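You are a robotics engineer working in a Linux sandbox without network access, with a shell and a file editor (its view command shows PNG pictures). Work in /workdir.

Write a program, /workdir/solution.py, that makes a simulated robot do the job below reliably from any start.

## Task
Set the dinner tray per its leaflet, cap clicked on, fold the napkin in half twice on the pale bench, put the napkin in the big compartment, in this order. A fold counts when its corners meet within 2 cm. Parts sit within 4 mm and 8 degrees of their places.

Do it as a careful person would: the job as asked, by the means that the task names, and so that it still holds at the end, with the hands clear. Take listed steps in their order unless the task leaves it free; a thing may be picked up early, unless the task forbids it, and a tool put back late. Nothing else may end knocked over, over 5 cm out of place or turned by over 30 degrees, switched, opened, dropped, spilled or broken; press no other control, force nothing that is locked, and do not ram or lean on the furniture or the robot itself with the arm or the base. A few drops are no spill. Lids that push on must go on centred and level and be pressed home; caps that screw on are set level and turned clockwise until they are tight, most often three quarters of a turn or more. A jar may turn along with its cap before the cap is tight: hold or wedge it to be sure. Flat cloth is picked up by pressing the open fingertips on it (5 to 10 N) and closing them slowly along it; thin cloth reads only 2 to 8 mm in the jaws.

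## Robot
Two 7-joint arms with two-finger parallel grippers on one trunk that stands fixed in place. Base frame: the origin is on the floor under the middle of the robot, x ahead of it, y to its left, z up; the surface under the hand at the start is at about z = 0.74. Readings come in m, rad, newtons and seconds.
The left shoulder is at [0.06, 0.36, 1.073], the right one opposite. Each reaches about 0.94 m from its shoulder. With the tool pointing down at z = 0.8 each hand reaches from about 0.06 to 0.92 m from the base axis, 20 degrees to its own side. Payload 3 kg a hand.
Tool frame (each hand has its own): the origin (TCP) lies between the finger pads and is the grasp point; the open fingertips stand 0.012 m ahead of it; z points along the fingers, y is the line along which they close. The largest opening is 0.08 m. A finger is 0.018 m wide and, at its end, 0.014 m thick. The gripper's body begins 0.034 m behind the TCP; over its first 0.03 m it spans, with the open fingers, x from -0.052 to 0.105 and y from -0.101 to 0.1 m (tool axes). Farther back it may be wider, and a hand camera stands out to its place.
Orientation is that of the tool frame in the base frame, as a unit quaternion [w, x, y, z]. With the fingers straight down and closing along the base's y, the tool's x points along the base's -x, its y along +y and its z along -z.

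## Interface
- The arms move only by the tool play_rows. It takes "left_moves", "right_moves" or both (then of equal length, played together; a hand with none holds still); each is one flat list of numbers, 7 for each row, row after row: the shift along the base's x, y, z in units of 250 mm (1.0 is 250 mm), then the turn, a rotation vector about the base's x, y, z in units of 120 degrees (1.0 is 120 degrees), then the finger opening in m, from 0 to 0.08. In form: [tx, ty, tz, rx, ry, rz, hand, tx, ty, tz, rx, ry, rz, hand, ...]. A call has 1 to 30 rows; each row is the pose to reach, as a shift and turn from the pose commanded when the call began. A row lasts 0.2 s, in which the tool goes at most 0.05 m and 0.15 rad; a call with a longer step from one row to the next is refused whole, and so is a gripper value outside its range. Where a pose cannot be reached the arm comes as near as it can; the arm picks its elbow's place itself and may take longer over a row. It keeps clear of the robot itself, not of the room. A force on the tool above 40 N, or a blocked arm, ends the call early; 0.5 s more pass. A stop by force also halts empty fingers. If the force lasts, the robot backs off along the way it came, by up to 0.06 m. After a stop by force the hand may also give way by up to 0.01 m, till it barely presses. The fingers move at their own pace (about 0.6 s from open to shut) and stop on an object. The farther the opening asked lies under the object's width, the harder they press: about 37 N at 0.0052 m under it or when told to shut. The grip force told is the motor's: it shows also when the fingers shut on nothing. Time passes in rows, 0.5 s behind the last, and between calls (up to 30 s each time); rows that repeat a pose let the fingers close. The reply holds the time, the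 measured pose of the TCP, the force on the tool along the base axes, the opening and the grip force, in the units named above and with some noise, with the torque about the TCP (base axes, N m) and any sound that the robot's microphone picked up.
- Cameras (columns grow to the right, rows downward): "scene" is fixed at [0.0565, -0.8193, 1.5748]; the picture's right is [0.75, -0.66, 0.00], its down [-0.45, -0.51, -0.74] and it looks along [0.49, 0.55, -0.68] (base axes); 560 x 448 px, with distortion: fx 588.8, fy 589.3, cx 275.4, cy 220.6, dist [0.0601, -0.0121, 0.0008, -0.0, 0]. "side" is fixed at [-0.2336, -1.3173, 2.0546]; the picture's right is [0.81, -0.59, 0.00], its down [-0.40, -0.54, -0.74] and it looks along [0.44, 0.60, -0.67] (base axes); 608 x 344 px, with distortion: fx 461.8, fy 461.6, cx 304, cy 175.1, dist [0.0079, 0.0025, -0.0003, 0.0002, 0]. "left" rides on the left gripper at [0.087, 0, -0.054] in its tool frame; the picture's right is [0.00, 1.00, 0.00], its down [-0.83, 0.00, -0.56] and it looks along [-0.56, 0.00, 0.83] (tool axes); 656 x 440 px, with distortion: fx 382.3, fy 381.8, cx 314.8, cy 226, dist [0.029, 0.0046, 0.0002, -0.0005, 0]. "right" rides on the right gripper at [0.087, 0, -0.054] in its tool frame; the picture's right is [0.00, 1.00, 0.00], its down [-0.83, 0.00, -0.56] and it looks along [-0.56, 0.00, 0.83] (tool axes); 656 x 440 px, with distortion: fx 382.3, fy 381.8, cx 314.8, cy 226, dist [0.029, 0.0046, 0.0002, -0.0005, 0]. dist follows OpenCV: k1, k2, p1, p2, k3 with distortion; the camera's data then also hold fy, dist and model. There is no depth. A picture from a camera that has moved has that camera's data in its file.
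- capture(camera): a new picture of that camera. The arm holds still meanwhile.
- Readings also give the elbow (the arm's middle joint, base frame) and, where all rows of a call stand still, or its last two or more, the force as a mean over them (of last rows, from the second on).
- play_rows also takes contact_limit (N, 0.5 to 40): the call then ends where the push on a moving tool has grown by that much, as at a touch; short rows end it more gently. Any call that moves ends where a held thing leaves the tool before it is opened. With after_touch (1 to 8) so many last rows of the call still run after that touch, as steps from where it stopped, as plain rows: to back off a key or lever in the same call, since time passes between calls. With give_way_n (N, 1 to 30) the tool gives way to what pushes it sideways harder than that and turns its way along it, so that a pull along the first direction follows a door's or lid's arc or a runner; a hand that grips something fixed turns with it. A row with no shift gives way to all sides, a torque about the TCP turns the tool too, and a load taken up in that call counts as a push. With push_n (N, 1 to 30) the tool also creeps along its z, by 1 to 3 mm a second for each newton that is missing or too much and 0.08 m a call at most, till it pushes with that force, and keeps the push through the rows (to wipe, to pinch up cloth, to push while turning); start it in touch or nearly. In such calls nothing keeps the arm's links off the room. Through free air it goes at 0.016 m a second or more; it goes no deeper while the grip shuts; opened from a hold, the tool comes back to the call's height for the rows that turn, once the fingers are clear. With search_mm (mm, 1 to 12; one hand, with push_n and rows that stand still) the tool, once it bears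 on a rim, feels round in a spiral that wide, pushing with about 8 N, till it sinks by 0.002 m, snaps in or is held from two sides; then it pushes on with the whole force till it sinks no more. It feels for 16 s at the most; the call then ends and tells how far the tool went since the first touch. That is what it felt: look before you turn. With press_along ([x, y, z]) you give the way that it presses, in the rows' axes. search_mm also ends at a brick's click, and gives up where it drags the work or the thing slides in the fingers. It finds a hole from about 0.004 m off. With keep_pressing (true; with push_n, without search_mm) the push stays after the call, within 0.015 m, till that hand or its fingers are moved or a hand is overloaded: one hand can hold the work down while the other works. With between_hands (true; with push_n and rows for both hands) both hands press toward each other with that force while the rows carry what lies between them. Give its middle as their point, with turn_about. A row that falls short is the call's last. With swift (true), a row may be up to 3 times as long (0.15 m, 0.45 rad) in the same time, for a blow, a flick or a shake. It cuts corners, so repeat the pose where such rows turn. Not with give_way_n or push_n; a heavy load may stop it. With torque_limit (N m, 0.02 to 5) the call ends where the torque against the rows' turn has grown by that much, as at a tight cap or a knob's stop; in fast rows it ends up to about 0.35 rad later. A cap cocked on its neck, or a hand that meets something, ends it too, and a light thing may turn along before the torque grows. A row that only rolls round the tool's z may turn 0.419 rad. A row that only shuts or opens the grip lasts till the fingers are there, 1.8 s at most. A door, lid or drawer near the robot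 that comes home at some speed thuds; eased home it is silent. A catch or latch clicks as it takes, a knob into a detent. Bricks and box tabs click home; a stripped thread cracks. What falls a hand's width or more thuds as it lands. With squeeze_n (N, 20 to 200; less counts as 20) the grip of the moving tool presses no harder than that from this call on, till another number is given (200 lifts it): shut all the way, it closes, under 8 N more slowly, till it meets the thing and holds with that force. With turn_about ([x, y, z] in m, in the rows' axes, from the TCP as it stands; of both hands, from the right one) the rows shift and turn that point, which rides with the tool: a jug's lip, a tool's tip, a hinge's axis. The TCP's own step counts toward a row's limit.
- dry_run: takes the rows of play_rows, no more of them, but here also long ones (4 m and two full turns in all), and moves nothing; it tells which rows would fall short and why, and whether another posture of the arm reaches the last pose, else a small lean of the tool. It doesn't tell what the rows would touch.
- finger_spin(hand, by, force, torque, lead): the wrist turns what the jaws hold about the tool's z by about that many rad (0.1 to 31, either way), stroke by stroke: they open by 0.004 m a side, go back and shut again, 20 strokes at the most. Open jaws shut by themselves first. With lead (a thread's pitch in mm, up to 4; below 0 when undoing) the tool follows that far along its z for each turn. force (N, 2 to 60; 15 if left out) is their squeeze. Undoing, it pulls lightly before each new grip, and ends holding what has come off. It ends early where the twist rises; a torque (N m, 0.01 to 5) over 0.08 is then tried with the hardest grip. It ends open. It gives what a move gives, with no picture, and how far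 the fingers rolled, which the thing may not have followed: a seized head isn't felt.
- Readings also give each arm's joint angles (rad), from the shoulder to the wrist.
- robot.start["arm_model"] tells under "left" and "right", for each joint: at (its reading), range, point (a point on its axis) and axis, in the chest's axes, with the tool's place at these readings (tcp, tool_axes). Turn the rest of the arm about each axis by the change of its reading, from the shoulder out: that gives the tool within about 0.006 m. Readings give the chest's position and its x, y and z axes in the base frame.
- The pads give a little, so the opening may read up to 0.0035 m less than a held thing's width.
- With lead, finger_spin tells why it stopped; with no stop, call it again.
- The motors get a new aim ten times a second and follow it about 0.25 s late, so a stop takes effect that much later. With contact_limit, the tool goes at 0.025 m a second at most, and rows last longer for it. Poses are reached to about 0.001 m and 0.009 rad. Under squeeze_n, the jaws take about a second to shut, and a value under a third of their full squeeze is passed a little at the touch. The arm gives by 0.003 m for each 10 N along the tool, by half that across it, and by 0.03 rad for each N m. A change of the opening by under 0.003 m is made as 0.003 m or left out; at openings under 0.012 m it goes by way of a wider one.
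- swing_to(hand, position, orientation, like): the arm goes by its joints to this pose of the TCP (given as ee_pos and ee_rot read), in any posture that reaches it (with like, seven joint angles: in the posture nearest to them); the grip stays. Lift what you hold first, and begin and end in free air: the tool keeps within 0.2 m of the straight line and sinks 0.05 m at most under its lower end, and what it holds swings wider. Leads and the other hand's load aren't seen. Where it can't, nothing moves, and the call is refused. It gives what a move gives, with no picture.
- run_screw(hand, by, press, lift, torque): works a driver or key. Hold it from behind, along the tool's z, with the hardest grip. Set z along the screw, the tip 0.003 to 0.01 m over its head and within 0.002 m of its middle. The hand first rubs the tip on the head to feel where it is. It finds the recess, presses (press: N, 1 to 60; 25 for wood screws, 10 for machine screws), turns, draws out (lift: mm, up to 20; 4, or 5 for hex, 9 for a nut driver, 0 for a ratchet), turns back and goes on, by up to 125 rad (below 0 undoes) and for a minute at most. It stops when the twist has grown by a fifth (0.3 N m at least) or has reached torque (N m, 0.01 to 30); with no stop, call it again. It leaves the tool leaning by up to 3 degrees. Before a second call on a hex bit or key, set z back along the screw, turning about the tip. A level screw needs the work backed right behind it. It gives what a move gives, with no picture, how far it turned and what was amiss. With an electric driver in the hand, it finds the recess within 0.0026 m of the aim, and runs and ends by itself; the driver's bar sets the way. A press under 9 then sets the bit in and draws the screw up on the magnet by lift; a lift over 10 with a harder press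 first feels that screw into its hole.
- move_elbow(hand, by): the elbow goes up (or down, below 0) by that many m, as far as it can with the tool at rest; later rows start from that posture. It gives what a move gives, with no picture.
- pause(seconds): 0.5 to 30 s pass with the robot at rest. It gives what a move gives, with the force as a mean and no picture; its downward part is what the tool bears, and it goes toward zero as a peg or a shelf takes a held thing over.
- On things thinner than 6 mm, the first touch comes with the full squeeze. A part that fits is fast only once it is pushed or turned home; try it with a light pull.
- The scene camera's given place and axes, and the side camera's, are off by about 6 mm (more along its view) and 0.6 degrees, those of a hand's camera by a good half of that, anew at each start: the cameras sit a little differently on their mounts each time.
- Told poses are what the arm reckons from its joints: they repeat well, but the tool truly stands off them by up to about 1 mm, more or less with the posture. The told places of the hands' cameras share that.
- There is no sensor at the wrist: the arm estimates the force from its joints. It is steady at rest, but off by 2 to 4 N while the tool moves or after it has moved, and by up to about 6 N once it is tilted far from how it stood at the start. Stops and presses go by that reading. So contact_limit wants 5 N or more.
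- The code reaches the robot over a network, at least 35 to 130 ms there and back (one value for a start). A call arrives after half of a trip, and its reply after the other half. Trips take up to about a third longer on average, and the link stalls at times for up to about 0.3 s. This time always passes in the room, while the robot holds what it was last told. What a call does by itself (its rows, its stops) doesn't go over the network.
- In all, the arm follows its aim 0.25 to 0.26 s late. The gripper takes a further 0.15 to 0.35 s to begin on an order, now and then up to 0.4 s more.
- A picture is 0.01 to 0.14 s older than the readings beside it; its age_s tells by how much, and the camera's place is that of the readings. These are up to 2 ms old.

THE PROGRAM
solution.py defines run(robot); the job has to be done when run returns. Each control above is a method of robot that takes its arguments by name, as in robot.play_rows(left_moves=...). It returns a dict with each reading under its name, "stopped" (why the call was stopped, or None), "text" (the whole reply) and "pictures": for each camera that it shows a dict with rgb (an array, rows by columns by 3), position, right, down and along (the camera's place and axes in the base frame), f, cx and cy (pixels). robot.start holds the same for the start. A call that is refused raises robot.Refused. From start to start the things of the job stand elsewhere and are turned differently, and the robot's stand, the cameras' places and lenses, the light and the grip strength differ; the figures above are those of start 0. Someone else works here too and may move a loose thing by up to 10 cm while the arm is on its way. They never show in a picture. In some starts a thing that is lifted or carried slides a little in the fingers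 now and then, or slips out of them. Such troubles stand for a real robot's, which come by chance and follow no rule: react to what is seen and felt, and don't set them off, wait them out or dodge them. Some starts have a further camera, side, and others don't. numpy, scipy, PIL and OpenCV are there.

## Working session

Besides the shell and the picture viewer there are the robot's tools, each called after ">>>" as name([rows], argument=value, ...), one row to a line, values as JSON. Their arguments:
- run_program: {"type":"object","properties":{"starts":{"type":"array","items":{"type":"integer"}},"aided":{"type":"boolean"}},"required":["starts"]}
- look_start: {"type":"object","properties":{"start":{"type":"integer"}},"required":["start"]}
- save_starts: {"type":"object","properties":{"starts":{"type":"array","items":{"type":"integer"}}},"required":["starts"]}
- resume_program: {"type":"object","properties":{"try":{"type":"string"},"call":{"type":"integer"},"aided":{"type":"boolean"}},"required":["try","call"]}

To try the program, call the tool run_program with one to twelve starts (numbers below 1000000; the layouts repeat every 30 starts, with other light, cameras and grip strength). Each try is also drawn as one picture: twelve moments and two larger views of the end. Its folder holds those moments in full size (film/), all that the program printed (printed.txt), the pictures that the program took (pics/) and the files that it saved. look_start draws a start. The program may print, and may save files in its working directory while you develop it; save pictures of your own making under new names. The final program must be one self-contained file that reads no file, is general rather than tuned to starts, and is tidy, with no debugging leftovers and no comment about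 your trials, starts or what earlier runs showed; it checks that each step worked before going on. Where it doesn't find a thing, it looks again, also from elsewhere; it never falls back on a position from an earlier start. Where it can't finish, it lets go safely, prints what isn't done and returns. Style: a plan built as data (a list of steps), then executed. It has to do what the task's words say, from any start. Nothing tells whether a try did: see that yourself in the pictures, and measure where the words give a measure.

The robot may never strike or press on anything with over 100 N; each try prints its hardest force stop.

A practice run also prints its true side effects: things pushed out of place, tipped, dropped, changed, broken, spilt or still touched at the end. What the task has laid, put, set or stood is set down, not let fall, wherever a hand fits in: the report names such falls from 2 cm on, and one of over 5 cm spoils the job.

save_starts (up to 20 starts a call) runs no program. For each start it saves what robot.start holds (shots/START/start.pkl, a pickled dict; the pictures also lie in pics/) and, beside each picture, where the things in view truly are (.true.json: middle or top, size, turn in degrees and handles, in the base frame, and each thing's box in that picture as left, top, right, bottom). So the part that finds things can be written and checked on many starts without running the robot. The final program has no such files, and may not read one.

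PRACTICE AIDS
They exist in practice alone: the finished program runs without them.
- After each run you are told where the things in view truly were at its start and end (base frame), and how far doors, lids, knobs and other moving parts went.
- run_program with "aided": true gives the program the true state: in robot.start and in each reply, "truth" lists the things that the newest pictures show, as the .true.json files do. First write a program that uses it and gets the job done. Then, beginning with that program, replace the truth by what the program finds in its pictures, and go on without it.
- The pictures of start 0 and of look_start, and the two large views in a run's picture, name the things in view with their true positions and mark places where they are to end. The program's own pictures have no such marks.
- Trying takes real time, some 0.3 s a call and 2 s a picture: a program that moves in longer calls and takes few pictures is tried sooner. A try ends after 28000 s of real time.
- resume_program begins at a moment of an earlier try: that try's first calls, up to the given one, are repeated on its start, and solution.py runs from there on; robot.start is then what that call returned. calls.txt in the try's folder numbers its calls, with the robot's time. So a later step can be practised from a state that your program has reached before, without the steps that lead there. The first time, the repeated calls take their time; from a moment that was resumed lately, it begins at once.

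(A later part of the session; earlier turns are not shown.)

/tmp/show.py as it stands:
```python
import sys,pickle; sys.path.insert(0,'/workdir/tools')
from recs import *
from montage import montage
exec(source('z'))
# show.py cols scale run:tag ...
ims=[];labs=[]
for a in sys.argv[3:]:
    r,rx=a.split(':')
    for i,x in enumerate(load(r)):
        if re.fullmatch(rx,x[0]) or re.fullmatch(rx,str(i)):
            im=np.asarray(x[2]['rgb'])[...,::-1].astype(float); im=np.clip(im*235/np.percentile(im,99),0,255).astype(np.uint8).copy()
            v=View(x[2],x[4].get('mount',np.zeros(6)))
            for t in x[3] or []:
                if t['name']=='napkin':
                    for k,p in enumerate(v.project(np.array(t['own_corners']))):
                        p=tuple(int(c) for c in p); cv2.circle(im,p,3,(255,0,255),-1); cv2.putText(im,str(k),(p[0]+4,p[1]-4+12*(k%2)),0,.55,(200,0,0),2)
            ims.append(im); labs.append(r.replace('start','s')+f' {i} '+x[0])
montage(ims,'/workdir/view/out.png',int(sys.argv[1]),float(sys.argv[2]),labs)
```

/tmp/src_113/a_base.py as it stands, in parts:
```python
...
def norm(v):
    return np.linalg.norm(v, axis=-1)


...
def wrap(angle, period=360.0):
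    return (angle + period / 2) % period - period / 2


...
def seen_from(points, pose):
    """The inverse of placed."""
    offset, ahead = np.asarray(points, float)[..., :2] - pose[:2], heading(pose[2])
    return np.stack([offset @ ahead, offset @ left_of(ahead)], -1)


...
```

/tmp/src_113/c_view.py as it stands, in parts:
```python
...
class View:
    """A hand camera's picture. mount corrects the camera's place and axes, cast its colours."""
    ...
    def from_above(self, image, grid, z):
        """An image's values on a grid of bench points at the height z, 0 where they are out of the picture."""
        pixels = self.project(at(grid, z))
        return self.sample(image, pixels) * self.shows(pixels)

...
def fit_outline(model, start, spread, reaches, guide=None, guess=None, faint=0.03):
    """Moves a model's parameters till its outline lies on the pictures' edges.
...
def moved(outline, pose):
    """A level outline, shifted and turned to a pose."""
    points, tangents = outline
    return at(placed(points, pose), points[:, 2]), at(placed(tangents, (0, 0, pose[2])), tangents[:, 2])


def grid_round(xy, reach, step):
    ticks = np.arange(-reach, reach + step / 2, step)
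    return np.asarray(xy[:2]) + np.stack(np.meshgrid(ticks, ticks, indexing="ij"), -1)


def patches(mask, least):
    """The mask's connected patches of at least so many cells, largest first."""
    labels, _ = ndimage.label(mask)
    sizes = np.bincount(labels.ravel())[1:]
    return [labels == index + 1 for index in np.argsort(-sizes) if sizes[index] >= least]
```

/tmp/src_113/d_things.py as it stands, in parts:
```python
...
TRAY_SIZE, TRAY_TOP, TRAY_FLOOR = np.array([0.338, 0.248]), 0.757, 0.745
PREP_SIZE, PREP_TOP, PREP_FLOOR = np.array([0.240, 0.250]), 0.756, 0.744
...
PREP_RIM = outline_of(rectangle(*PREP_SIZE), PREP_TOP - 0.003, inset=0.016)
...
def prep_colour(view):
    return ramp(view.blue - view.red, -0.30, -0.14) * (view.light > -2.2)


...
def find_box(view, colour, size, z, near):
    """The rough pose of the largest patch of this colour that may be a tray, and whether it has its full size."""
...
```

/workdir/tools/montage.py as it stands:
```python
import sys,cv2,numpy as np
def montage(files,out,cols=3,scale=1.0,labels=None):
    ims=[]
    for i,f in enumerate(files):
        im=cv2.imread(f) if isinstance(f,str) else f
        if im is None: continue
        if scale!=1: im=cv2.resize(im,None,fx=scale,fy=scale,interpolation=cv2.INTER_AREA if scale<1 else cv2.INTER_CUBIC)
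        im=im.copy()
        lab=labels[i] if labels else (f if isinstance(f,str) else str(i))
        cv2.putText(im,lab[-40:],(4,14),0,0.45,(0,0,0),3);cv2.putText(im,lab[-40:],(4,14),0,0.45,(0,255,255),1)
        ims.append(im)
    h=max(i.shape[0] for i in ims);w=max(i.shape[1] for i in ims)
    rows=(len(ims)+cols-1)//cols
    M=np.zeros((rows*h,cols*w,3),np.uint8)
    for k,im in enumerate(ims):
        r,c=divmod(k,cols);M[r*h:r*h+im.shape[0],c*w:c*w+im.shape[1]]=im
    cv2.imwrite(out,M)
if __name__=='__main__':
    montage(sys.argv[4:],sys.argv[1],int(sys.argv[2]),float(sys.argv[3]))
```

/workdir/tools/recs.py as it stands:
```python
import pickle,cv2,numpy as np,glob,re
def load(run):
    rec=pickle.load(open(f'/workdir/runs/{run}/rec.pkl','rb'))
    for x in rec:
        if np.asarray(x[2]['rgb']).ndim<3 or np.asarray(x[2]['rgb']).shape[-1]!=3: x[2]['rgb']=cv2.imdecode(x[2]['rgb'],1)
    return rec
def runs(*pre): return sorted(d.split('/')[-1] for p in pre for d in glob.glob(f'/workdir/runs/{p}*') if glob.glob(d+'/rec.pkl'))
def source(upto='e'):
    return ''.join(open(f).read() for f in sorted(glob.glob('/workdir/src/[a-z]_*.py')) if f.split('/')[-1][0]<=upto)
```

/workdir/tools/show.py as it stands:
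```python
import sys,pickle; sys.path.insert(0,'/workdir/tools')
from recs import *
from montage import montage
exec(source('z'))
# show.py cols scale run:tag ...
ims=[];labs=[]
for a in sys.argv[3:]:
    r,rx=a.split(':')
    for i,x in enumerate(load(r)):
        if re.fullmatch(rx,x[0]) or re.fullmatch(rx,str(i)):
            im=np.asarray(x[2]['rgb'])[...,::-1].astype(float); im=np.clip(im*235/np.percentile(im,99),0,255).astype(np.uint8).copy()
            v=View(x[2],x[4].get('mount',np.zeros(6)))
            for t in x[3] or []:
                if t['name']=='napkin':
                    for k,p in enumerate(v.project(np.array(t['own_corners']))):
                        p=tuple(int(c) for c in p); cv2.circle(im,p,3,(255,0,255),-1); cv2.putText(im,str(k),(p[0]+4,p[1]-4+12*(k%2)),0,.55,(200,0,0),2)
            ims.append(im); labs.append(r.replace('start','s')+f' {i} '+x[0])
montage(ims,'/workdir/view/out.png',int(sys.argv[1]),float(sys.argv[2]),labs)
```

View /workdir/view/out.png

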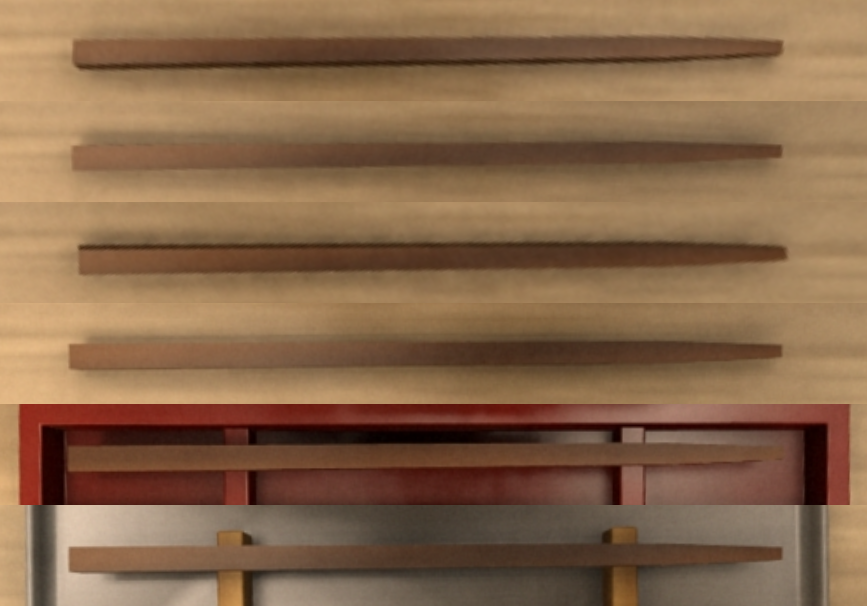

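```bash
cd /workdir; grep -v "^  #" runs/115_start139/log.txt | awk '/STEP lay the first/{exit} 1' | cut -c1-150 | grep -v "T offsets" | head -130
```

```text
STEP look round <lambda> call 0
LOOK 0 look_down_on right
LOOK 1 survey right
LOOK 2 survey right
LOOK 3 survey right
LOOK 4 survey right
LOOK 5 survey right
LOOK 6 survey right
LOOK 7 survey right
LOOK 8 survey right
LOOK 9 look_down_on right
LOOK 10 look_down_on right
LOOK 11 look_down_on right
LOOK 12 look_down_on right
LOOK 13 look_down_on right
LOOK 14 look_down_on right
look round: a tray is nowhere to be seen
STEP look round <lambda> call 34
LOOK 15 look_down_on right
LOOK 16 survey right
LOOK 17 survey right
LOOK 18 survey right
LOOK 19 survey right
LOOK 20 survey right
LOOK 21 survey right
LOOK 22 survey right
LOOK 23 survey right
LOOK 24 look_down_on right
LOOK 25 look_down_on right
LOOK 26 look_down_on right
T found tea cup 0 []
T found dipping dish 0 []
T found tea cup lid 0 []
T found chopstick 90 []
T survey [ 0.522  -0.5232 -0.6417] [ 0.4616  0.1037 -3.2527] [  0.828   -0.0332 -13.    ] 0.29800000000000015 [ 0.0003 -0.0004  0.0052  0.0034 -0.0084
STEP stand the tea cup in its well fill_seat call 59
LOOK 27 close_look right
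T   close 0 []
T   close 8 []
T   close 20 []
T measure none tea cup
LOOK 28 look_down_on right
LOOK 29 close_look right
T   close 0 [(0, 0.91)]
T   close 8 [(5, 0.73), (7, 0.66), (6, 0.57)]
T   close 20 [(21, 0.63), (19, 0.39), (21, 0.36)]
T measure tea cup err [-0.3  2.2  0. ] tilt 0.2 0 yaw 115 None
STEP stand the tea cup in its well check_seat call 79
LOOK 30 close_look right
T   close 0 [(0, 0.37), (0, 0.35)]
T   close 8 [(8, 0.7), (8, 0.53), (7, 0.5)]
T   close 20 [(20, 0.91), (22, 0.74), (20, 0.67)]
T measure tea cup err [ 0.5 -0.  -0.3] tilt 20.2 24 yaw -95 None
LOOK 31 look_at_tray right
STEP stand the tea cup in its well fill_seat call 83
LOOK 32 close_look right
T   close 0 [(0, 0.38), (0, 0.33)]
T   close 8 [(9, 0.73), (8, 0.68), (7, 0.54)]
T   close 20 [(21, 0.95), (20, 0.64), (20, 0.58)]
T measure tea cup err [ 1.  -0.3 -0.3] tilt 21.2 24 yaw -96 None
LOOK 33 close_look right
T   close 0 []
T   close 8 []
T   close 20 []
T measure none tea cup
LOOK 34 look_down_on right
T found dipping dish 0 []
T found tea cup lid 0 []
T found vinegar flask 0 []
T found flask cap 0 [0.59]
T found chopstick 90 []
LOOK 35 close_look right
T   close 0 [(1, 0.87)]
T   close 8 [(8, 0.6), (7, 0.58), (7, 0.54)]
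T   close 20 [(21, 0.29), (20, 0.24), (18, 0.24)]
T measure tea cup err [-0.6  3.1 -0.2] tilt 0.6 0 yaw 64 None
STEP stand the tea cup in its well check_seat call 108
LOOK 36 close_look right
T   close 0 [(0, 0.9)]
T   close 8 [(7, 0.66), (7, 0.61), (8, 0.58)]
T   close 20 [(20, 0.3), (20, 0.25), (19, 0.24)]
T measure tea cup err [0.8 2.1 0.1] tilt 0.3 0 yaw 54 None
LOOK 37 look_at_tray right
STEP stand the dipping dish in its well fill_seat call 112
LOOK 38 look_down_on right
T found vinegar flask 0 []
LOOK 39 close_look right
T   close 0 [(1, 0.95)]
T   close 8 [(6, 0.82), (8, 0.74), (7, 0.7)]
T   close 20 [(19, 0.6), (17, 0.58), (18, 0.54)]
T measure dipping dish err [-0.7  2.   0.3] tilt 0.5 0 yaw 4 None
STEP stand the dipping dish in its well check_seat call 126
LOOK 40 close_look right
T   close 0 [(0, 0.88)]
T   close 8 [(9, 0.94), (9, 0.9), (9, 0.67)]
T   close 20 [(20, 0.75), (20, 0.7), (15, 0.61)]
T measure dipping dish err [0.3 2.6 0.5] tilt 0.0 0 yaw -128 None
LOOK 41 look_at_tray right
STEP put the lid on the cup fill_seat call 130
LOOK 42 look_down_on right
T found vinegar flask 0 []
LOOK 43 close_look right
T   close 0 [(0, 0.91)]
T   close 8 [(7, 0.75), (6, 0.64), (9, 0.63)]
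T   close 20 [(21, 0.65), (20, 0.58), (20, 0.58)]
T measure tea cup lid err [-0.4  1.6  0.5] tilt 0.4 0 yaw -21 None
put the lid on the cup: the tea cup lid does not go into its seat
STEP put the lid on the cup check_seat call 156
LOOK 44 close_look right
T   close 0 []
T   close 8 [(8, 0.25), (8, 0.0)]
T   close 20 [(18, 0.26), (19, 0.26), (22, 0.23)]
T measure none tea cup lid
LOOK 45 look_at_tray right
STEP put the lid on the cup fill_seat call 160
LOOK 46 close_look right
T   close 0 []
T   close 8 [(7, 0.25), (7, 0.14), (7, 0.0)]
T   close 20 [(20, 0.25), (21, 0.2), (20, 0.19)]
T measure none tea cup lid
LOOK 47 look_down_on right
T found vinegar flask 0 []
T found flask cap 0 [0.59]
T found chopstick 90 []
LOOK 48 close_look right
T   close 0 [(0, 0.93)]
T   close 8 [(8, 0.75), (8, 0.68), (8, 0.67)]
T   close 20 [(19, 0.67), (21, 0.66), (19, 0.6)]
T measure tea cup lid err [0.6 2.2 0.4] tilt 0.4 0 yaw -43 None
STEP put the lid on the cup check_seat call 174
```

```bash
cd /workdir; for d in runs/115_*; do echo $d $(grep -A1 "^T survey" $d/log.txt | tr -d '\n' | sed 's/STEP.*//' | cut -c1-200); grep "^T measure.*err" $d/log.txt | head -14 | sed 's/.*err \(\[[^]]*\]\).*/\1/' | tr -d '\n' | sed 's/  */ /g;s/\[ /[/g'; echo; done; python3 tools/show.py 3 0.5 "115_start139:^(9|10|11|24|25|26)$"
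```

```text
runs/115_start122 T survey [ 0.5218 -0.5263 -0.1537] [ 0.4461 0.0997 -5.0811] [0.6447 0.0573 8. ] 0.29700000000000015 [ 0.0009 0.001 -0.0003 0.0008 0.0001 0.005 ]
[-0.7 0.6 -0. ][1.5 1.3 0.1][0.2 -1.6 0.4][0.2 -1.7 0.5][1.2 -1.7 0.5][0.6 -1.3 0.5][-0.5 -2.3 0.5][0.7 -0.9 0.3][0.2 -0.9 0.2][1.3 -1.4 -0.2][0.4 -1.6 -0.1][0.3 -2. -0. ][1.2 -2.9 0.5][0.6 -2.2 -0. ]
runs/115_start123 T survey [ 0.5202 -0.5256 0.0424] [ 0.4357 0.1115 -0.2561] [ 0.7504 -0.0416 -5. ] 0.29600000000000015 [ 0.0047 -0.0001 -0.0006 -0.0016 0.0003 -0.0017]
[-1.3 -0. -0.1][-1.1 -0.1 -0.1][-1.3 -1. 0.4][-0.4 0.3 0.4][-0.8 -0.4 0.6][-2.1 -1.3 0.4][-0.7 -1.1 -0.1][-1.4 0.3 0.2][-1. -0.6 -0. ][-0.4 -1.1 0. ][-0.9 -1.9 0.5][-1.2 -1.5 -0. ][-1.4 -1.5 0.5][-1.3 -1.6 -0. ]
runs/115_start124 T survey [ 0.5216 -0.5246 -0.0349] [ 0.4507 0.0881 -2.1332] [ 0.7785 -0.0864 -7. ] 0.29600000000000015 [-0.0038 -0.0008 -0.0005 -0.0061 0.0058 0.0007]
[1.5 0.5 -0.2][0.9 0. -0.1][0.7 -1.2 0.5][0.5 -0.8 0.5][1.6 -1. 0.4][0. -0.6 0.4][1.2 -1.4 0.4][-0. -0.1 0.2][0.4 -0.9 0.1][0.4 -0.7 0. ][0.4 -2. 0.5][-0. -0.5 -0. ][-0.1 -1.2 0.5][-0.5 -0.5 -0. ]
runs/115_start125 T survey [ 0.5208 -0.5245 0.168 ] [ 0.4456 0.089 -0.708 ] [ 0.8217 -0.0507 -15. ] 0.29600000000000015 [-0.002 0.0028 -0.0031 0.0012 0.0031 0.0073]
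[-2.7 3.5 -0. ][-0.1 2.1 -0.2][-0.3 3.1 2. ][0.3 2.8 -0. ][-0.5 0.8 -0.2][-0.5 0.1 0.4][0.8 2.1 0.4][-0.6 -0.1 0.4][-0.4 0.5 0.4][-0.9 0.2 0.3][-0.8 1.3 0.2][-1.5 -0.1 0.1][-0.8 0.4 0. ][-1.3 -0.6 0.5]
runs/115_start126 T survey [ 0.5207 -0.5237 0.0479] [0.4513 0.1015 4.4686] [0.7215 0.0509 2. ] 0.29600000000000015 [-0.0008 -0.0007 0.0061 -0.002 0.0004 -0.0023]
[-0.2 1.4 0.1][-0.5 1.8 0.1][-1.2 1. 0.3][-0.5 4.9 -3.6][0.1 0.8 0.4][-0.1 1.1 0.5][-0.5 1. 0.5][-1.2 1.4 0.4][-1. 1.4 0.3][-0.5 2. 0.1][-1.6 -0. 0.1][-0.6 0. -0. ][-0.8 0.7 0.5][-0.2 0.3 -0. ]
runs/115_start127 T survey [ 0.522 -0.5237 0.0503] [ 0.455 0.0904 -1.3939] [ 0.7312 -0.0496 6. ] 0.29800000000000015 [ 0.0016 -0.0005 -0.0102 -0.0032 -0.0008 -0.0022]
[0.3 2.4 -0. ][1.6 2.8 0.1][0.5 0.5 0.4][1.4 2. 0.4][1.1 0.8 0.4][0.6 1.4 0.4][1.2 1.2 0.3][0.9 1.9 0.3][0. 0.8 0. ][1.2 0.4 0. ][0.9 0.8 0.5][0.4 -0.2 -0. ][0.3 0.8 0.5][0.3 -0.1 2.1]
runs/115_start129 T survey [ 0.5206 -0.5249 -0.0495] [0.4307 0.1058 0.5235] [ 0.7527 -0.0434 6. ] 0.29600000000000015 [-0.0016 0.0003 -0.0048 0.0019 0.0039 0.0079]
[-2.2 -0.7 -0. ][-0.5 0.5 0.1][-1.6 -0.3 0.3][-0.6 -1. 0.4][-2.5 -0.1 0.6][-1.5 -0.6 0.5][-2.2 -0.2 0.3][-2.2 1.1 0.2][-2.1 -0.3 -0. ][-1.1 -0.9 -0. ][-1.7 -0.9 0.5][-0.4 -0.6 -0. ][-2.5 -0.7 0.5][-1.9 0.4 -0. ]
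runs/115_start132 T survey [ 0.5229 -0.5255 -0.1774] [ 0.4419 0.0957 -2.8394] [0.6521 0.0852 1. ] 0.29900000000000015 [-0.0002 -0.0007 -0.0092 -0.001 0.0072 -0.0021]
[0.6 1.4 -0.1][1.3 0.8 -0.1][1.2 -0.4 0.3][3.5 5. -4.5][1.5 -0.1 0.4][1.6 -0. 0.4][1.7 0. 0.3][1.2 -0.6 0.4][1.4 0.2 0.2][1.3 -0.5 0.1][2.3 -1. -0. ][1.4 -1.4 -0. ][1.5 -1.4 0.5][0.6 -0.9 -0. ]
runs/115_start134 T survey [ 0.5203 -0.526 -0.1581] [ 0.4556 0.0905 -1.6457] [ 0.7358 -0.1397 -3. ] 0.29500000000000015 [ 0.0012 0.0002 0.0013 0.0004 -0.0016 0.0009]
[-0.2 0.5 0.1][-0.9 -1.4 0.1][-0.5 -2.4 0.4][-0. -3. 0.3][-0.4 -1.8 0.4][-1.7 -1.6 0.4][-0.6 -2.3 0.3][-1. -0.4 0.2][-2. -2.4 -0. ][-0.9 -2.9 0.1][-1. -2.7 0.5][-1. -2.4 0.5][-1. -3.6 -0. ][-1.4 -2.6 -0. ]
runs/115_start137 T survey [ 0.5226 -0.5236 -0.2534] [0.4367 0.0879 0.1125] [ 0.6877 0.0511 -3. ] 0.29800000000000015 [ 0.0002 -0.0007 0.004 -0.0026 -0.0038 0.0019]
[0.9 4. 0.1][1.6 1.1 0. ][1.1 1.3 0.4][1.7 1.2 0.4][1.7 0.9 0.5][0.3 0.5 0.4][1.7 1.5 0.3][1. 2. 0.1][0.9 1. 0. ][1.1 0.5 0. ][1.4 1.3 0.5][1.6 -0.5 -0. ][0.7 0.8 0.5][1.2 1.2 -0. ]
runs/115_start139 T survey [ 0.522 -0.5232 -0.6417] [ 0.4616 0.1037 -3.2527] [ 0.828 -0.0332 -13. ] 0.29800000000000015 [ 0.0003 -0.0004 0.0052 0.0034 -0.0084 0.0112]
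[-0.3 2.2 0. ][0.5 -0. -0.3][1. -0.3 -0.3][-0.6 3.1 -0.2][0.8 2.1 0.1][-0.7 2. 0.3][0.3 2.6 0.5][-0.4 1.6 0.5][0.6 2.2 0.4][0.7 1.8 0.4][0.9 3.2 -6. ][1.5 3.3 0. ][0.3 1. 0.2][-0.4 3.4 0.1]
runs/115_start140 T survey [ 0.5722 -0.4759 0.0933] [0.5039 0.141 3.5897] [ 0.8945 0.0168 -17. ] 0.3480000000000002 [ 0.0003 0.0039 0.0034 0.0013 0.0003 -0.0058]
[0.2 -0.5 -0.2][1. -0.8 -0. ][0.8 -1.1 0.4][-0.5 2.5 -2.4][0.6 -1.3 0.3][0.9 -0.9 0.4][0.7 -1.6 0.6][0.1 -1.5 0.5][0.4 -1.1 0.2][0.8 -1.9 0.3][0.8 -0.6 0.1][-0.2 -1.7 -0. ][0.1 -1.3 -0. ][2. -1.5 0.5]
```

View /workdir/view/out.png

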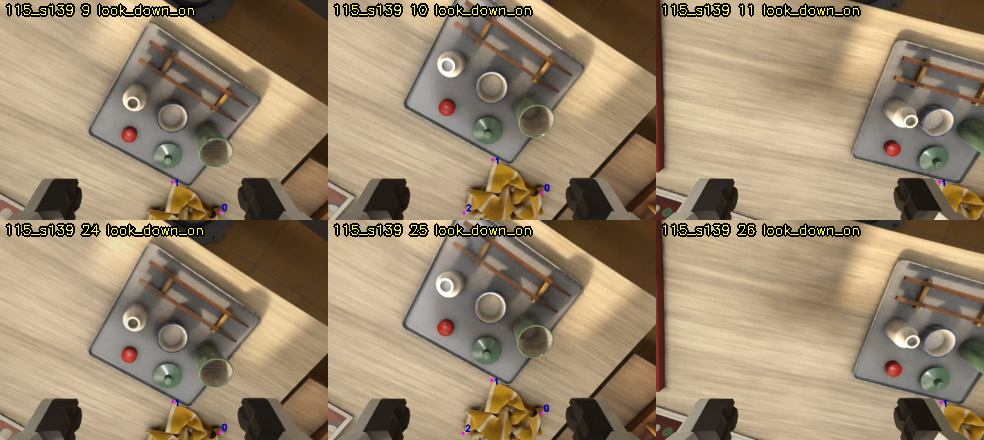

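```bash
cd /workdir; sed -n 140,197p src/c_view.py; cat > /tmp/w/pt.py <<'E'
import sys; sys.path.insert(0,'/workdir/tools')
from recs import *
from montage import montage
exec(source('z'))
np.set_printoptions(linewidth=200,suppress=True,precision=3)
R=load('115_start139'); ims=[]
for i in (9,10,11,24,26):
    x=R[i]; v=View(x[2],x[4]['mount'],x[4]['cast'],x[4]['right_opening'])
    t=[t for t in x[3] if 'prep' in t['name']]
    pose,whole=find_box(v,prep_colour(v),PREP_SIZE,TRAY_TOP,(0.47,0.08))
    print(i,x[4]['cast'],pose,whole,[(k['centre'],k['yaw']) for k in t])
    if pose is not None: print('   ',fit_outline(lambda p: [(v, *moved(PREP_RIM, p))], pose, (0.01, 0.01, 3), (12, 5), prep_colour))
    ims.append(np.dstack([prep_colour(v)*255]*3).astype(np.uint8))
ims.append(np.dstack([np.clip((v.blue-v.red+.5)*400,0,255)]*3).astype(np.uint8))
montage(ims,'view/out.png',3,.5,['']*6)
E
python3 /tmp/w/pt.py
```

```text
    best = start if guess is None else guess
    for reach in reaches:
        found = [view.edges(points, tangents, reach, guide(view) if guide and reach > 3 else view.tone)
                 for view, points, tangents in model(best)]
        pixels, normals, contrast = (np.concatenate(column) for column in zip(*found))
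        weights = ramp(contrast, faint / 2, faint * 2)

        def misses(parameters):
            drawn = np.concatenate([view.project(points) for view, points, _ in model(parameters)])
            return np.sum((drawn - pixels) * normals, -1)

        best = settle(misses, start, np.asarray(spread, float), best, weights / 4, max(0.7, reach / 5))
    drawn = norm(normals) > 0.5
    shown = np.concatenate([view.shows(view.project(points)) for view, points, _ in model(best)]) & drawn
    return best, np.sum((np.abs(misses(best)) < 1.2) * weights) / max(np.sum(shown), np.sum(drawn) / 2)


def outline_of(corners, z, step=0.004, inset=0.008):
    """Points and tangents along the sides of a level polygon."""
    points, tangents = [], []
    for a, b in zip(corners, np.roll(corners, -1, 0)):
        points.append(np.linspace(a + inset * unit(b - a), b - inset * unit(b - a), round(norm(b - a) / step)))
        tangents.append(np.tile(unit(b - a), (len(points[-1]), 1)))
    return at(np.concatenate(points), z), at(np.concatenate(tangents), 0)


def rectangle(length, width):
    return np.array([[-1, -1], [1, -1], [1, 1], [-1, 1]]) * [length / 2, width / 2]


def circle(radius, z, count=40):
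    """Points and tangents round a level circle."""
    outward = heading(np.arange(count) * 360 / count)
    return at(radius * outward, z), at(left_of(outward), 0)


def joined(*outlines):
    return tuple(np.concatenate(column) for column in zip(*outlines))


def moved(outline, pose):
    """A level outline, shifted and turned to a pose."""
    points, tangents = outline
    return at(placed(points, pose), points[:, 2]), at(placed(tangents, (0, 0, pose[2])), tangents[:, 2])


def grid_round(xy, reach, step):
    ticks = np.arange(-reach, reach + step / 2, step)
    return np.asarray(xy[:2]) + np.stack(np.meshgrid(ticks, ticks, indexing="ij"), -1)


def patches(mask, least):
    """The mask's connected patches of at least so many cells, largest first."""
    labels, _ = ndimage.label(mask)
    sizes = np.bincount(labels.ravel())[1:]
    return [labels == index + 1 for index in np.argsort(-sizes) if sizes[index] >= least]


9 [-0.008  0.005] [ 0.489  0.101 -3.18 ] False [([0.458, 0.102, 0.748], -92.0)]
    (array([ 0.491,  0.102, -2.771]), np.float64(0.5577362560835041))
10 [-0.008  0.005] [ 0.474  0.103 -3.18 ] False [([0.458, 0.102, 0.748], -92.0)]
    (array([ 0.481,  0.103, -2.953]), np.float64(0.5846751992633233))
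11 [-0.008  0.005] [ 0.492  0.099 -3.691] False []
    (array([ 0.492,  0.102, -3.059]), np.float64(0.7886940935532823))
24 [-0.008  0.005] [ 0.488  0.102 -3.814] False [([0.458, 0.102, 0.748], -92.0)]
    (array([ 0.491,  0.102, -2.905]), np.float64(0.5016695866819287))
26 [-0.008  0.005] [ 0.493  0.099 -3.504] False []
    (array([ 0.493,  0.102, -3.13 ]), np.float64(0.7742612468662546))
```

View /workdir/view/out.png

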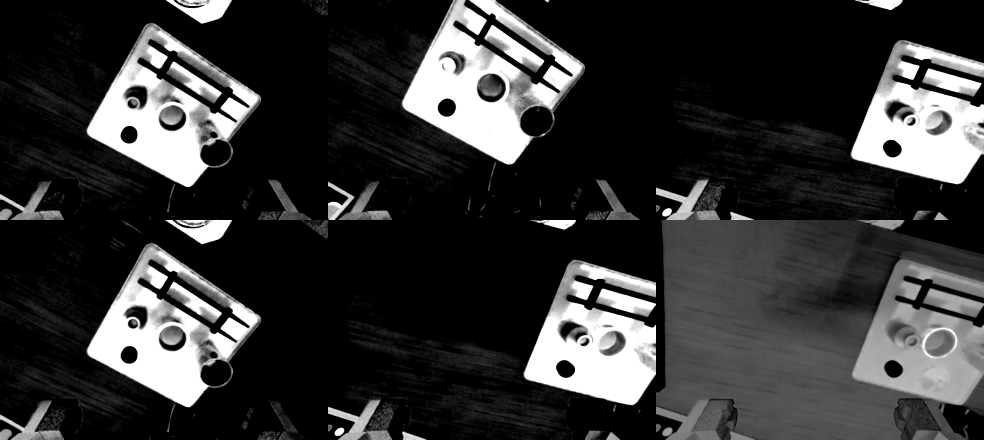

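```bash
cd /workdir; cat > /tmp/w/cache.py <<'E'
import sys,pickle,glob,re,os
seen={}
for d in sorted(glob.glob('/workdir/runs/*_start*'),key=lambda d:-int(d.split('/')[-1].split('_')[0])):
    n=int(d.split('/')[-1].split('_')[0]); s=re.search(r'start(\d+)',d).group(1)
    if n<45 or not os.path.exists(d+'/rec.pkl'): continue
    k=seen.setdefault(s,{'n':0})
    if k['n']>=2: continue
    try: R=pickle.load(open(d+'/rec.pkl','rb'))
    except Exception: continue
    if len(R)<10 or R[0][0]!='look_down_on' or R[1][0]!='survey' or 'mount' not in R[9][4]: continue
    k['n']+=1
    out={'survey':R[:11],'sticks':[x for x in R if x[0] in('close_look','look_at_tray') and any('chopstick' in t['name'] for t in x[3] or [])][-7:]} 
    pickle.dump(out,open(f'/tmp/w/c_{d.split("/")[-1]}.pkl','wb'))
print(len(seen),sum(k['n'] for k in seen.values()))
E
time python3 /tmp/w/cache.py; du -sh /tmp/w; ls /tmp/w | tr '\n' ' '
```

```text
69 88
396M	/tmp/w
c_079_start109.pkl c_079_start115.pkl c_079_start6.pkl c_079_start62.pkl c_079_start63.pkl c_079_start72.pkl c_079_start77.pkl c_079_start94.pkl c_079_start98.pkl c_080_start6.pkl c_080_start63.pkl c_082_start4.pkl c_082_start5.pkl c_082_start7.pkl c_082_start8.pkl c_088_start10.pkl c_088_start13.pkl c_088_start14.pkl c_088_start2.pkl c_090_start12.pkl c_090_start18.pkl c_090_start19.pkl c_090_start21.pkl c_090_start9.pkl c_094_start12.pkl c_094_start17.pkl c_094_start20.pkl c_094_start22.pkl c_094_start23.pkl c_094_start9.pkl c_102_start17.pkl c_102_start20.pkl c_102_start22.pkl c_102_start23.pkl c_102_start24.pkl c_102_start25.pkl c_106_start40.pkl c_106_start43.pkl c_106_start45.pkl c_106_start46.pkl c_106_start48.pkl c_106_start49.pkl c_106_start54.pkl c_107_start43.pkl c_107_start45.pkl c_107_start51.pkl c_107_start52.pkl c_107_start53.pkl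 c_107_start54.pkl c_107_start55.pkl c_109_start35.pkl c_110_start41.pkl c_113_start32.pkl c_113_start33.pkl c_113_start34.pkl c_113_start36.pkl c_113_start37.pkl c_113_start38.pkl c_113_start39.pkl c_113_start41.pkl c_113_start42.pkl c_113_start44.pkl c_113_start47.pkl c_113_start50.pkl c_114_start32.pkl c_114_start33.pkl c_114_start34.pkl c_114_start35.pkl c_114_start36.pkl c_114_start37.pkl c_114_start38.pkl c_114_start39.pkl c_114_start42.pkl c_114_start44.pkl c_114_start47.pkl c_114_start50.pkl c_115_start122.pkl c_115_start123.pkl c_115_start124.pkl c_115_start125.pkl c_115_start126.pkl c_115_start127.pkl c_115_start129.pkl c_115_start132.pkl c_115_start134.pkl c_115_start137.pkl c_115_start139.pkl c_115_start140.pkl cache.py pt.py st.py st2.py 
real	0m8.979s
user	0m1.061s
sys	0m7.512s
```

```bash
cd /workdir; python3 tools/show.py 3 0.5 "115_start132:released|iron|see_napkin" 2>/dev/null; grep -n "LOOK" runs/115_start132/log.txt | tail -14 | tr '\n' ' '
```

```text
316:LOOK 44 take_edge left 332:LOOK 45 see_napkin right 346:LOOK 46 see_napkin right 352:LOOK 47 see_napkin right 373:LOOK 48 see_napkin right 381:LOOK 49 left_sees left 392:LOOK 50 left_sees left 398:LOOK 51 left_sees left 405:LOOK 52 released left 411:LOOK 53 iron left 416:LOOK 54 iron left 425:LOOK 55 see_napkin right 437:LOOK 56 see_napkin right 449:LOOK 57 see_napkin right 
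```

```bash
cd /workdir; python3 tools/show.py 3 0.55 "115_start132:^(48|50|51|52|53|55)$"; cat > /tmp/w/pt2.py <<'E'
import sys; sys.path.insert(0,'/workdir/tools')
from recs import *
exec(source('z'))
np.set_printoptions(linewidth=200,suppress=True,precision=1)
def fb(view, colour, size, z, near):
    grid = grid_round(near, 0.36, 0.003)
    mask = ndimage.binary_opening(view.from_above(colour, grid, z) > 0.5)
    mask = ndimage.binary_opening(ndimage.binary_closing(mask, iterations=3), iterations=3)
    for patch in patches(mask, 0.25 * np.prod(size) / 0.003 ** 2):
        centre, _, angle = cv2.minAreaRect(grid[patch].astype(np.float32))
        pose = np.r_[centre, wrap(angle, 90)]
        excess = np.ptp(seen_from(grid[patch], pose), axis=0) - size
        if np.all(excess < 0.03):
            return pose, np.all(excess > -0.016)
    return None, False
res={'old':[],'new':[]}
for f in sorted(glob.glob('/tmp/w/c_*.pkl')):
    S=pickle.load(open(f,'rb'))['survey']
    for i,name,col,size,near in((0,'dinner',tray_colour,TRAY_SIZE,(.56,-.5)),(9,'prep',prep_colour,PREP_SIZE,(.47,.08))):
        x=S[i]
        if x[0]!='look_down_on': x=S[10]
        v=View(dict(x[2],rgb=cv2.imdecode(x[2]['rgb'],1)),x[4]['mount'],x[4]['cast'],x[4]['right_opening'])
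        t=[t for t in x[3] or [] if name in t['name'] and 'tray' in t['name']]
        if not t: continue
        for k,fn in(('old',find_box),('new',fb)):
            p,w=fn(v,col(v),size,TRAY_TOP,near)
            e=(p[:2]-t[0]['centre'][:2])*1000 if p is not None else np.array([99,99])
            res[k].append((name,w,*e))
            if not w or norm(e)>8: print(f[9:-4],name,k,w,e)
for k in res:
    for n in('dinner','prep'):
        a=np.array([r[1:] for r in res[k] if r[0]==n]); print(k,n,len(a),a[:,0].sum(),a[:,1:].mean(0),a[:,1:].std(0))
E
python3 /tmp/w/pt2.py
```

```text
079_start72 prep old True [0.7 9.4]
079_start72 prep new True [0.7 9.4]
079_start77 prep new False [99 99]
082_start8 prep old True [-0.5 11.3]
082_start8 prep new True [-0.5 11.3]
088_start10 prep new True [0.  8.8]
088_start2 prep old True [0.5 9.8]
088_start2 prep new True [-0.9 10.1]
090_start9 prep new False [99 99]
094_start17 prep new False [99 99]
094_start22 prep old True [ 0.5 12.5]
094_start22 prep new True [ 0.5 12.5]
094_start9 prep new False [99 99]
102_start22 prep old True [ 0.5 12.5]
102_start22 prep new True [ 0.5 12.5]
106_start40 prep old True [-0.1 14. ]
106_start40 prep new True [-0.1 14. ]
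106_start49 prep new True [-2.  10.4]
106_start54 prep old True [1.1 8.4]
106_start54 prep new True [1.1 8.4]
107_start53 prep new True [-1.5 10.5]
107_start54 prep old True [0.7 8.4]
107_start54 prep new True [0.7 8.4]
110_start41 prep old True [-0.5 13. ]
110_start41 prep new True [-0.5 13. ]
113_start32 prep old True [ 2.5 13.4]
113_start32 prep new True [-0.  13.6]
113_start36 prep old True [-3.8  9.7]
113_start36 prep new True [-3.8  9.7]
113_start39 prep new False [99 99]
113_start41 prep old True [-0.5 13. ]
113_start41 prep new True [-0.5 13. ]
113_start47 prep old True [0.5 9. ]
113_start47 prep new False [99 99]
114_start32 prep old True [ 2.4 13. ]
114_start32 prep new True [ 0.6 13.1]
114_start36 prep new True [-3.5  9.6]
114_start39 prep new False [99 99]
114_start47 prep old True [0.5 9. ]
114_start47 prep new False [99 99]
115_start123 prep new False [99 99]
115_start124 prep new True [15.  -3.2]
115_start126 prep old True [-1.4 12.1]
115_start126 prep new True [-1.4 12.1]
115_start129 prep new False [99 99]
115_start137 prep new False [99 99]
115_start139 prep old False [30.8 -0.7]
old dinner 7 7.0 [ 1.1 -2.6] [3.  1.4]
old prep 88 87.0 [-0.1  1. ] [3.5 5.2]
new dinner 7 7.0 [ 1.1 -2.6] [3.  1.4]
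new prep 88 77.0 [12.1 13.9] [32.9 32.6]
```

View /workdir/view/out.png

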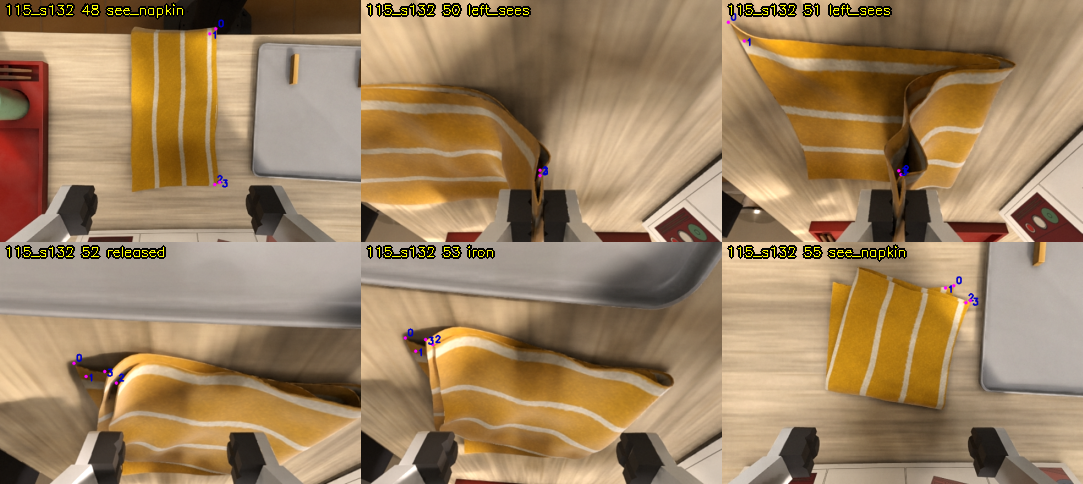

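```bash
cd /workdir; cat tools/ly.py; python3 tools/ly.py 114; python3 tools/ly.py 113; diff <(sed -n '/^def fold_twice/,/^def check_fold_twice/p' runs/114_start32/solution.py) <(sed -n '/^def fold_twice/,/^def check_fold_twice/p' src/i_fold.py)
```

```text
import sys,re,glob,ast,numpy as np
# sideways bookkeeping of fold 2 (last attempt)
for pre in sys.argv[1:]:
  for d in sorted(glob.glob(f'/workdir/runs/{pre}_*')):
    L=open(d+'/log.txt').read().split('\n'); s=[i for i,l in enumerate(L) if l.startswith('STEP') and ' fold_twice call' in l]
    if not s: continue
    H=None;rows=[];seen=[]
    for l in L[s[-1]:]:
        m=re.search(r'l\[\d+\] (\[.*?\]).*?o=([\d.]+).*r\[\d+\] (\[.*?\])',l)
        if m: H=np.array(ast.literal_eval(m[1]))*1000;R=np.array(ast.literal_eval(m[3]))*1000
        if l.startswith('C left sees'): seen.append(np.array([float(v) for v in l[l.index('[')+1:-1].split()])*1000)
        if l.startswith('N ') and '[[' in l: rows.append((np.array(ast.literal_eval(l[l.index('[['):l.index(']]')+2])),H,R))
        if 'press_hem' in l: break
    if len(rows)<6: continue
    C0,H0,R0=rows[0];C1,H1,_=rows[1];C2,H2,_=rows[2];C3,H3,_=rows[3];C5=rows[5][0]
    f=lambda v:str(np.round(v[:2]).astype(int)).replace('  ',' ')
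    print(d[-9:].replace('start','s'),len(s),'yaw',round(np.degrees(np.arctan2(*(C0[3]-C0[0])[1::-1])),1),'c3-h0',f(C0[3]-H0),'h1-h0',f(H1-H0),'c3-h2',f(C2[3]-H2),'c0 swerve',round(C2[0,1]-C0[0,1]),'free-c0',f(seen[2]-C2[0,:2]),'err',f(seen[0]-C0[3,:2]),'h3-h2',f(H3-H2),'h3-c0',f(H3-C3[0]),'c3-h3',f(C5[3]-H3),'c3-c0',f(C5[3]-C5[0]))
4_s50 1 yaw 0.0 c3-h0 [ 8 14] h1-h0 [-67 -4] c3-h2 [ 1 15] c0 swerve 16 free-c0 [-2 7] err [2 7] h3-h2 [-51 20] h3-c0 [ 48 -14] c3-h3 [-38 13] c3-c0 [ 1 -1]
3_s32 1 yaw 0.8 c3-h0 [ 4 12] h1-h0 [-66 -6] c3-h2 [ 3 14] c0 swerve 18 free-c0 [ 3 -5] err [ 4 -6] h3-h2 [-31 16] h3-c0 [ 67 -15] c3-h3 [-39 18] c3-c0 [19 -3]
3_s33 1 yaw 0.5 c3-h0 [ 6 15] h1-h0 [-66 -5] c3-h2 [ 0 18] c0 swerve 34 free-c0 [-1 3] err [1 3] h3-h2 [-27 24] h3-c0 [ 64 -25] c3-h3 [-49 15] c3-c0 [ 9 -18]
3_s36 1 yaw 0.0 c3-h0 [ 9 13] h1-h0 [-67 -4] c3-h2 [ 2 16] c0 swerve 24 free-c0 [2 5] err [0 6] h3-h2 [-35 23] h3-c0 [ 64 -19] c3-h3 [-42 12] c3-c0 [15 -2]
3_s38 1 yaw 0.0 c3-h0 [ 8 13] h1-h0 [-66 -5] c3-h2 [ 1 14] c0 swerve 18 free-c0 [-2 -5] err [ 2 -4] h3-h2 [-36 17] h3-c0 [ 59 -17] c3-h3 [-37 16] c3-c0 [15 0]
3_s39 3 yaw 0.0 c3-h0 [21 10] h1-h0 [-66 -4] c3-h2 [-1 11] c0 swerve -2 free-c0 [-2 0] err [ 1 -5] h3-h2 [-18 11] h3-c0 [62 -3] c3-h3 [-43 23] c3-c0 [10 23]
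3_s41 1 yaw 0.4 c3-h0 [ 6 12] h1-h0 [-67 -6] c3-h2 [ 2 15] c0 swerve 15 free-c0 [ 2 -2] err [ 4 -2] h3-h2 [-33 15] h3-c0 [ 64 -15] c3-h3 [-41 15] c3-c0 [14 -1]
3_s44 2 yaw -0.2 c3-h0 [ 9 15] h1-h0 [-66 -4] c3-h2 [-4 18] c0 swerve 5 free-c0 [-5 -5] err [ 9 -7] h3-h2 [-32 14] h3-c0 [ 55 -12] c3-h3 [-43 25] c3-c0 [10 15]
3_s47 1 yaw -0.4 c3-h0 [ 5 12] h1-h0 [-67 -4] c3-h2 [ 1 14] c0 swerve 17 free-c0 [-1 0] err [ 8 -3] h3-h2 [-39 22] h3-c0 [ 60 -13] c3-h3 [-40  7] c3-c0 [12 0]
3_s50 1 yaw 0.4 c3-h0 [ 8 14] h1-h0 [-66 -5] c3-h2 [ 2 16] c0 swerve 23 free-c0 [-8 5] err [2 8] h3-h2 [-36 18] h3-c0 [ 55 -20] c3-h3 [-41 16] c3-c0 [ 6 -5]
3c3
<     arms, corners, bite = job.arms, job.cloth.corners, END_BITE
---
>     arms, corners, bite = job.arms, job.cloth.corners, END_BITE + 0.003 * min(job.tried[FOLDED_TWICE] - 1, 2)
```

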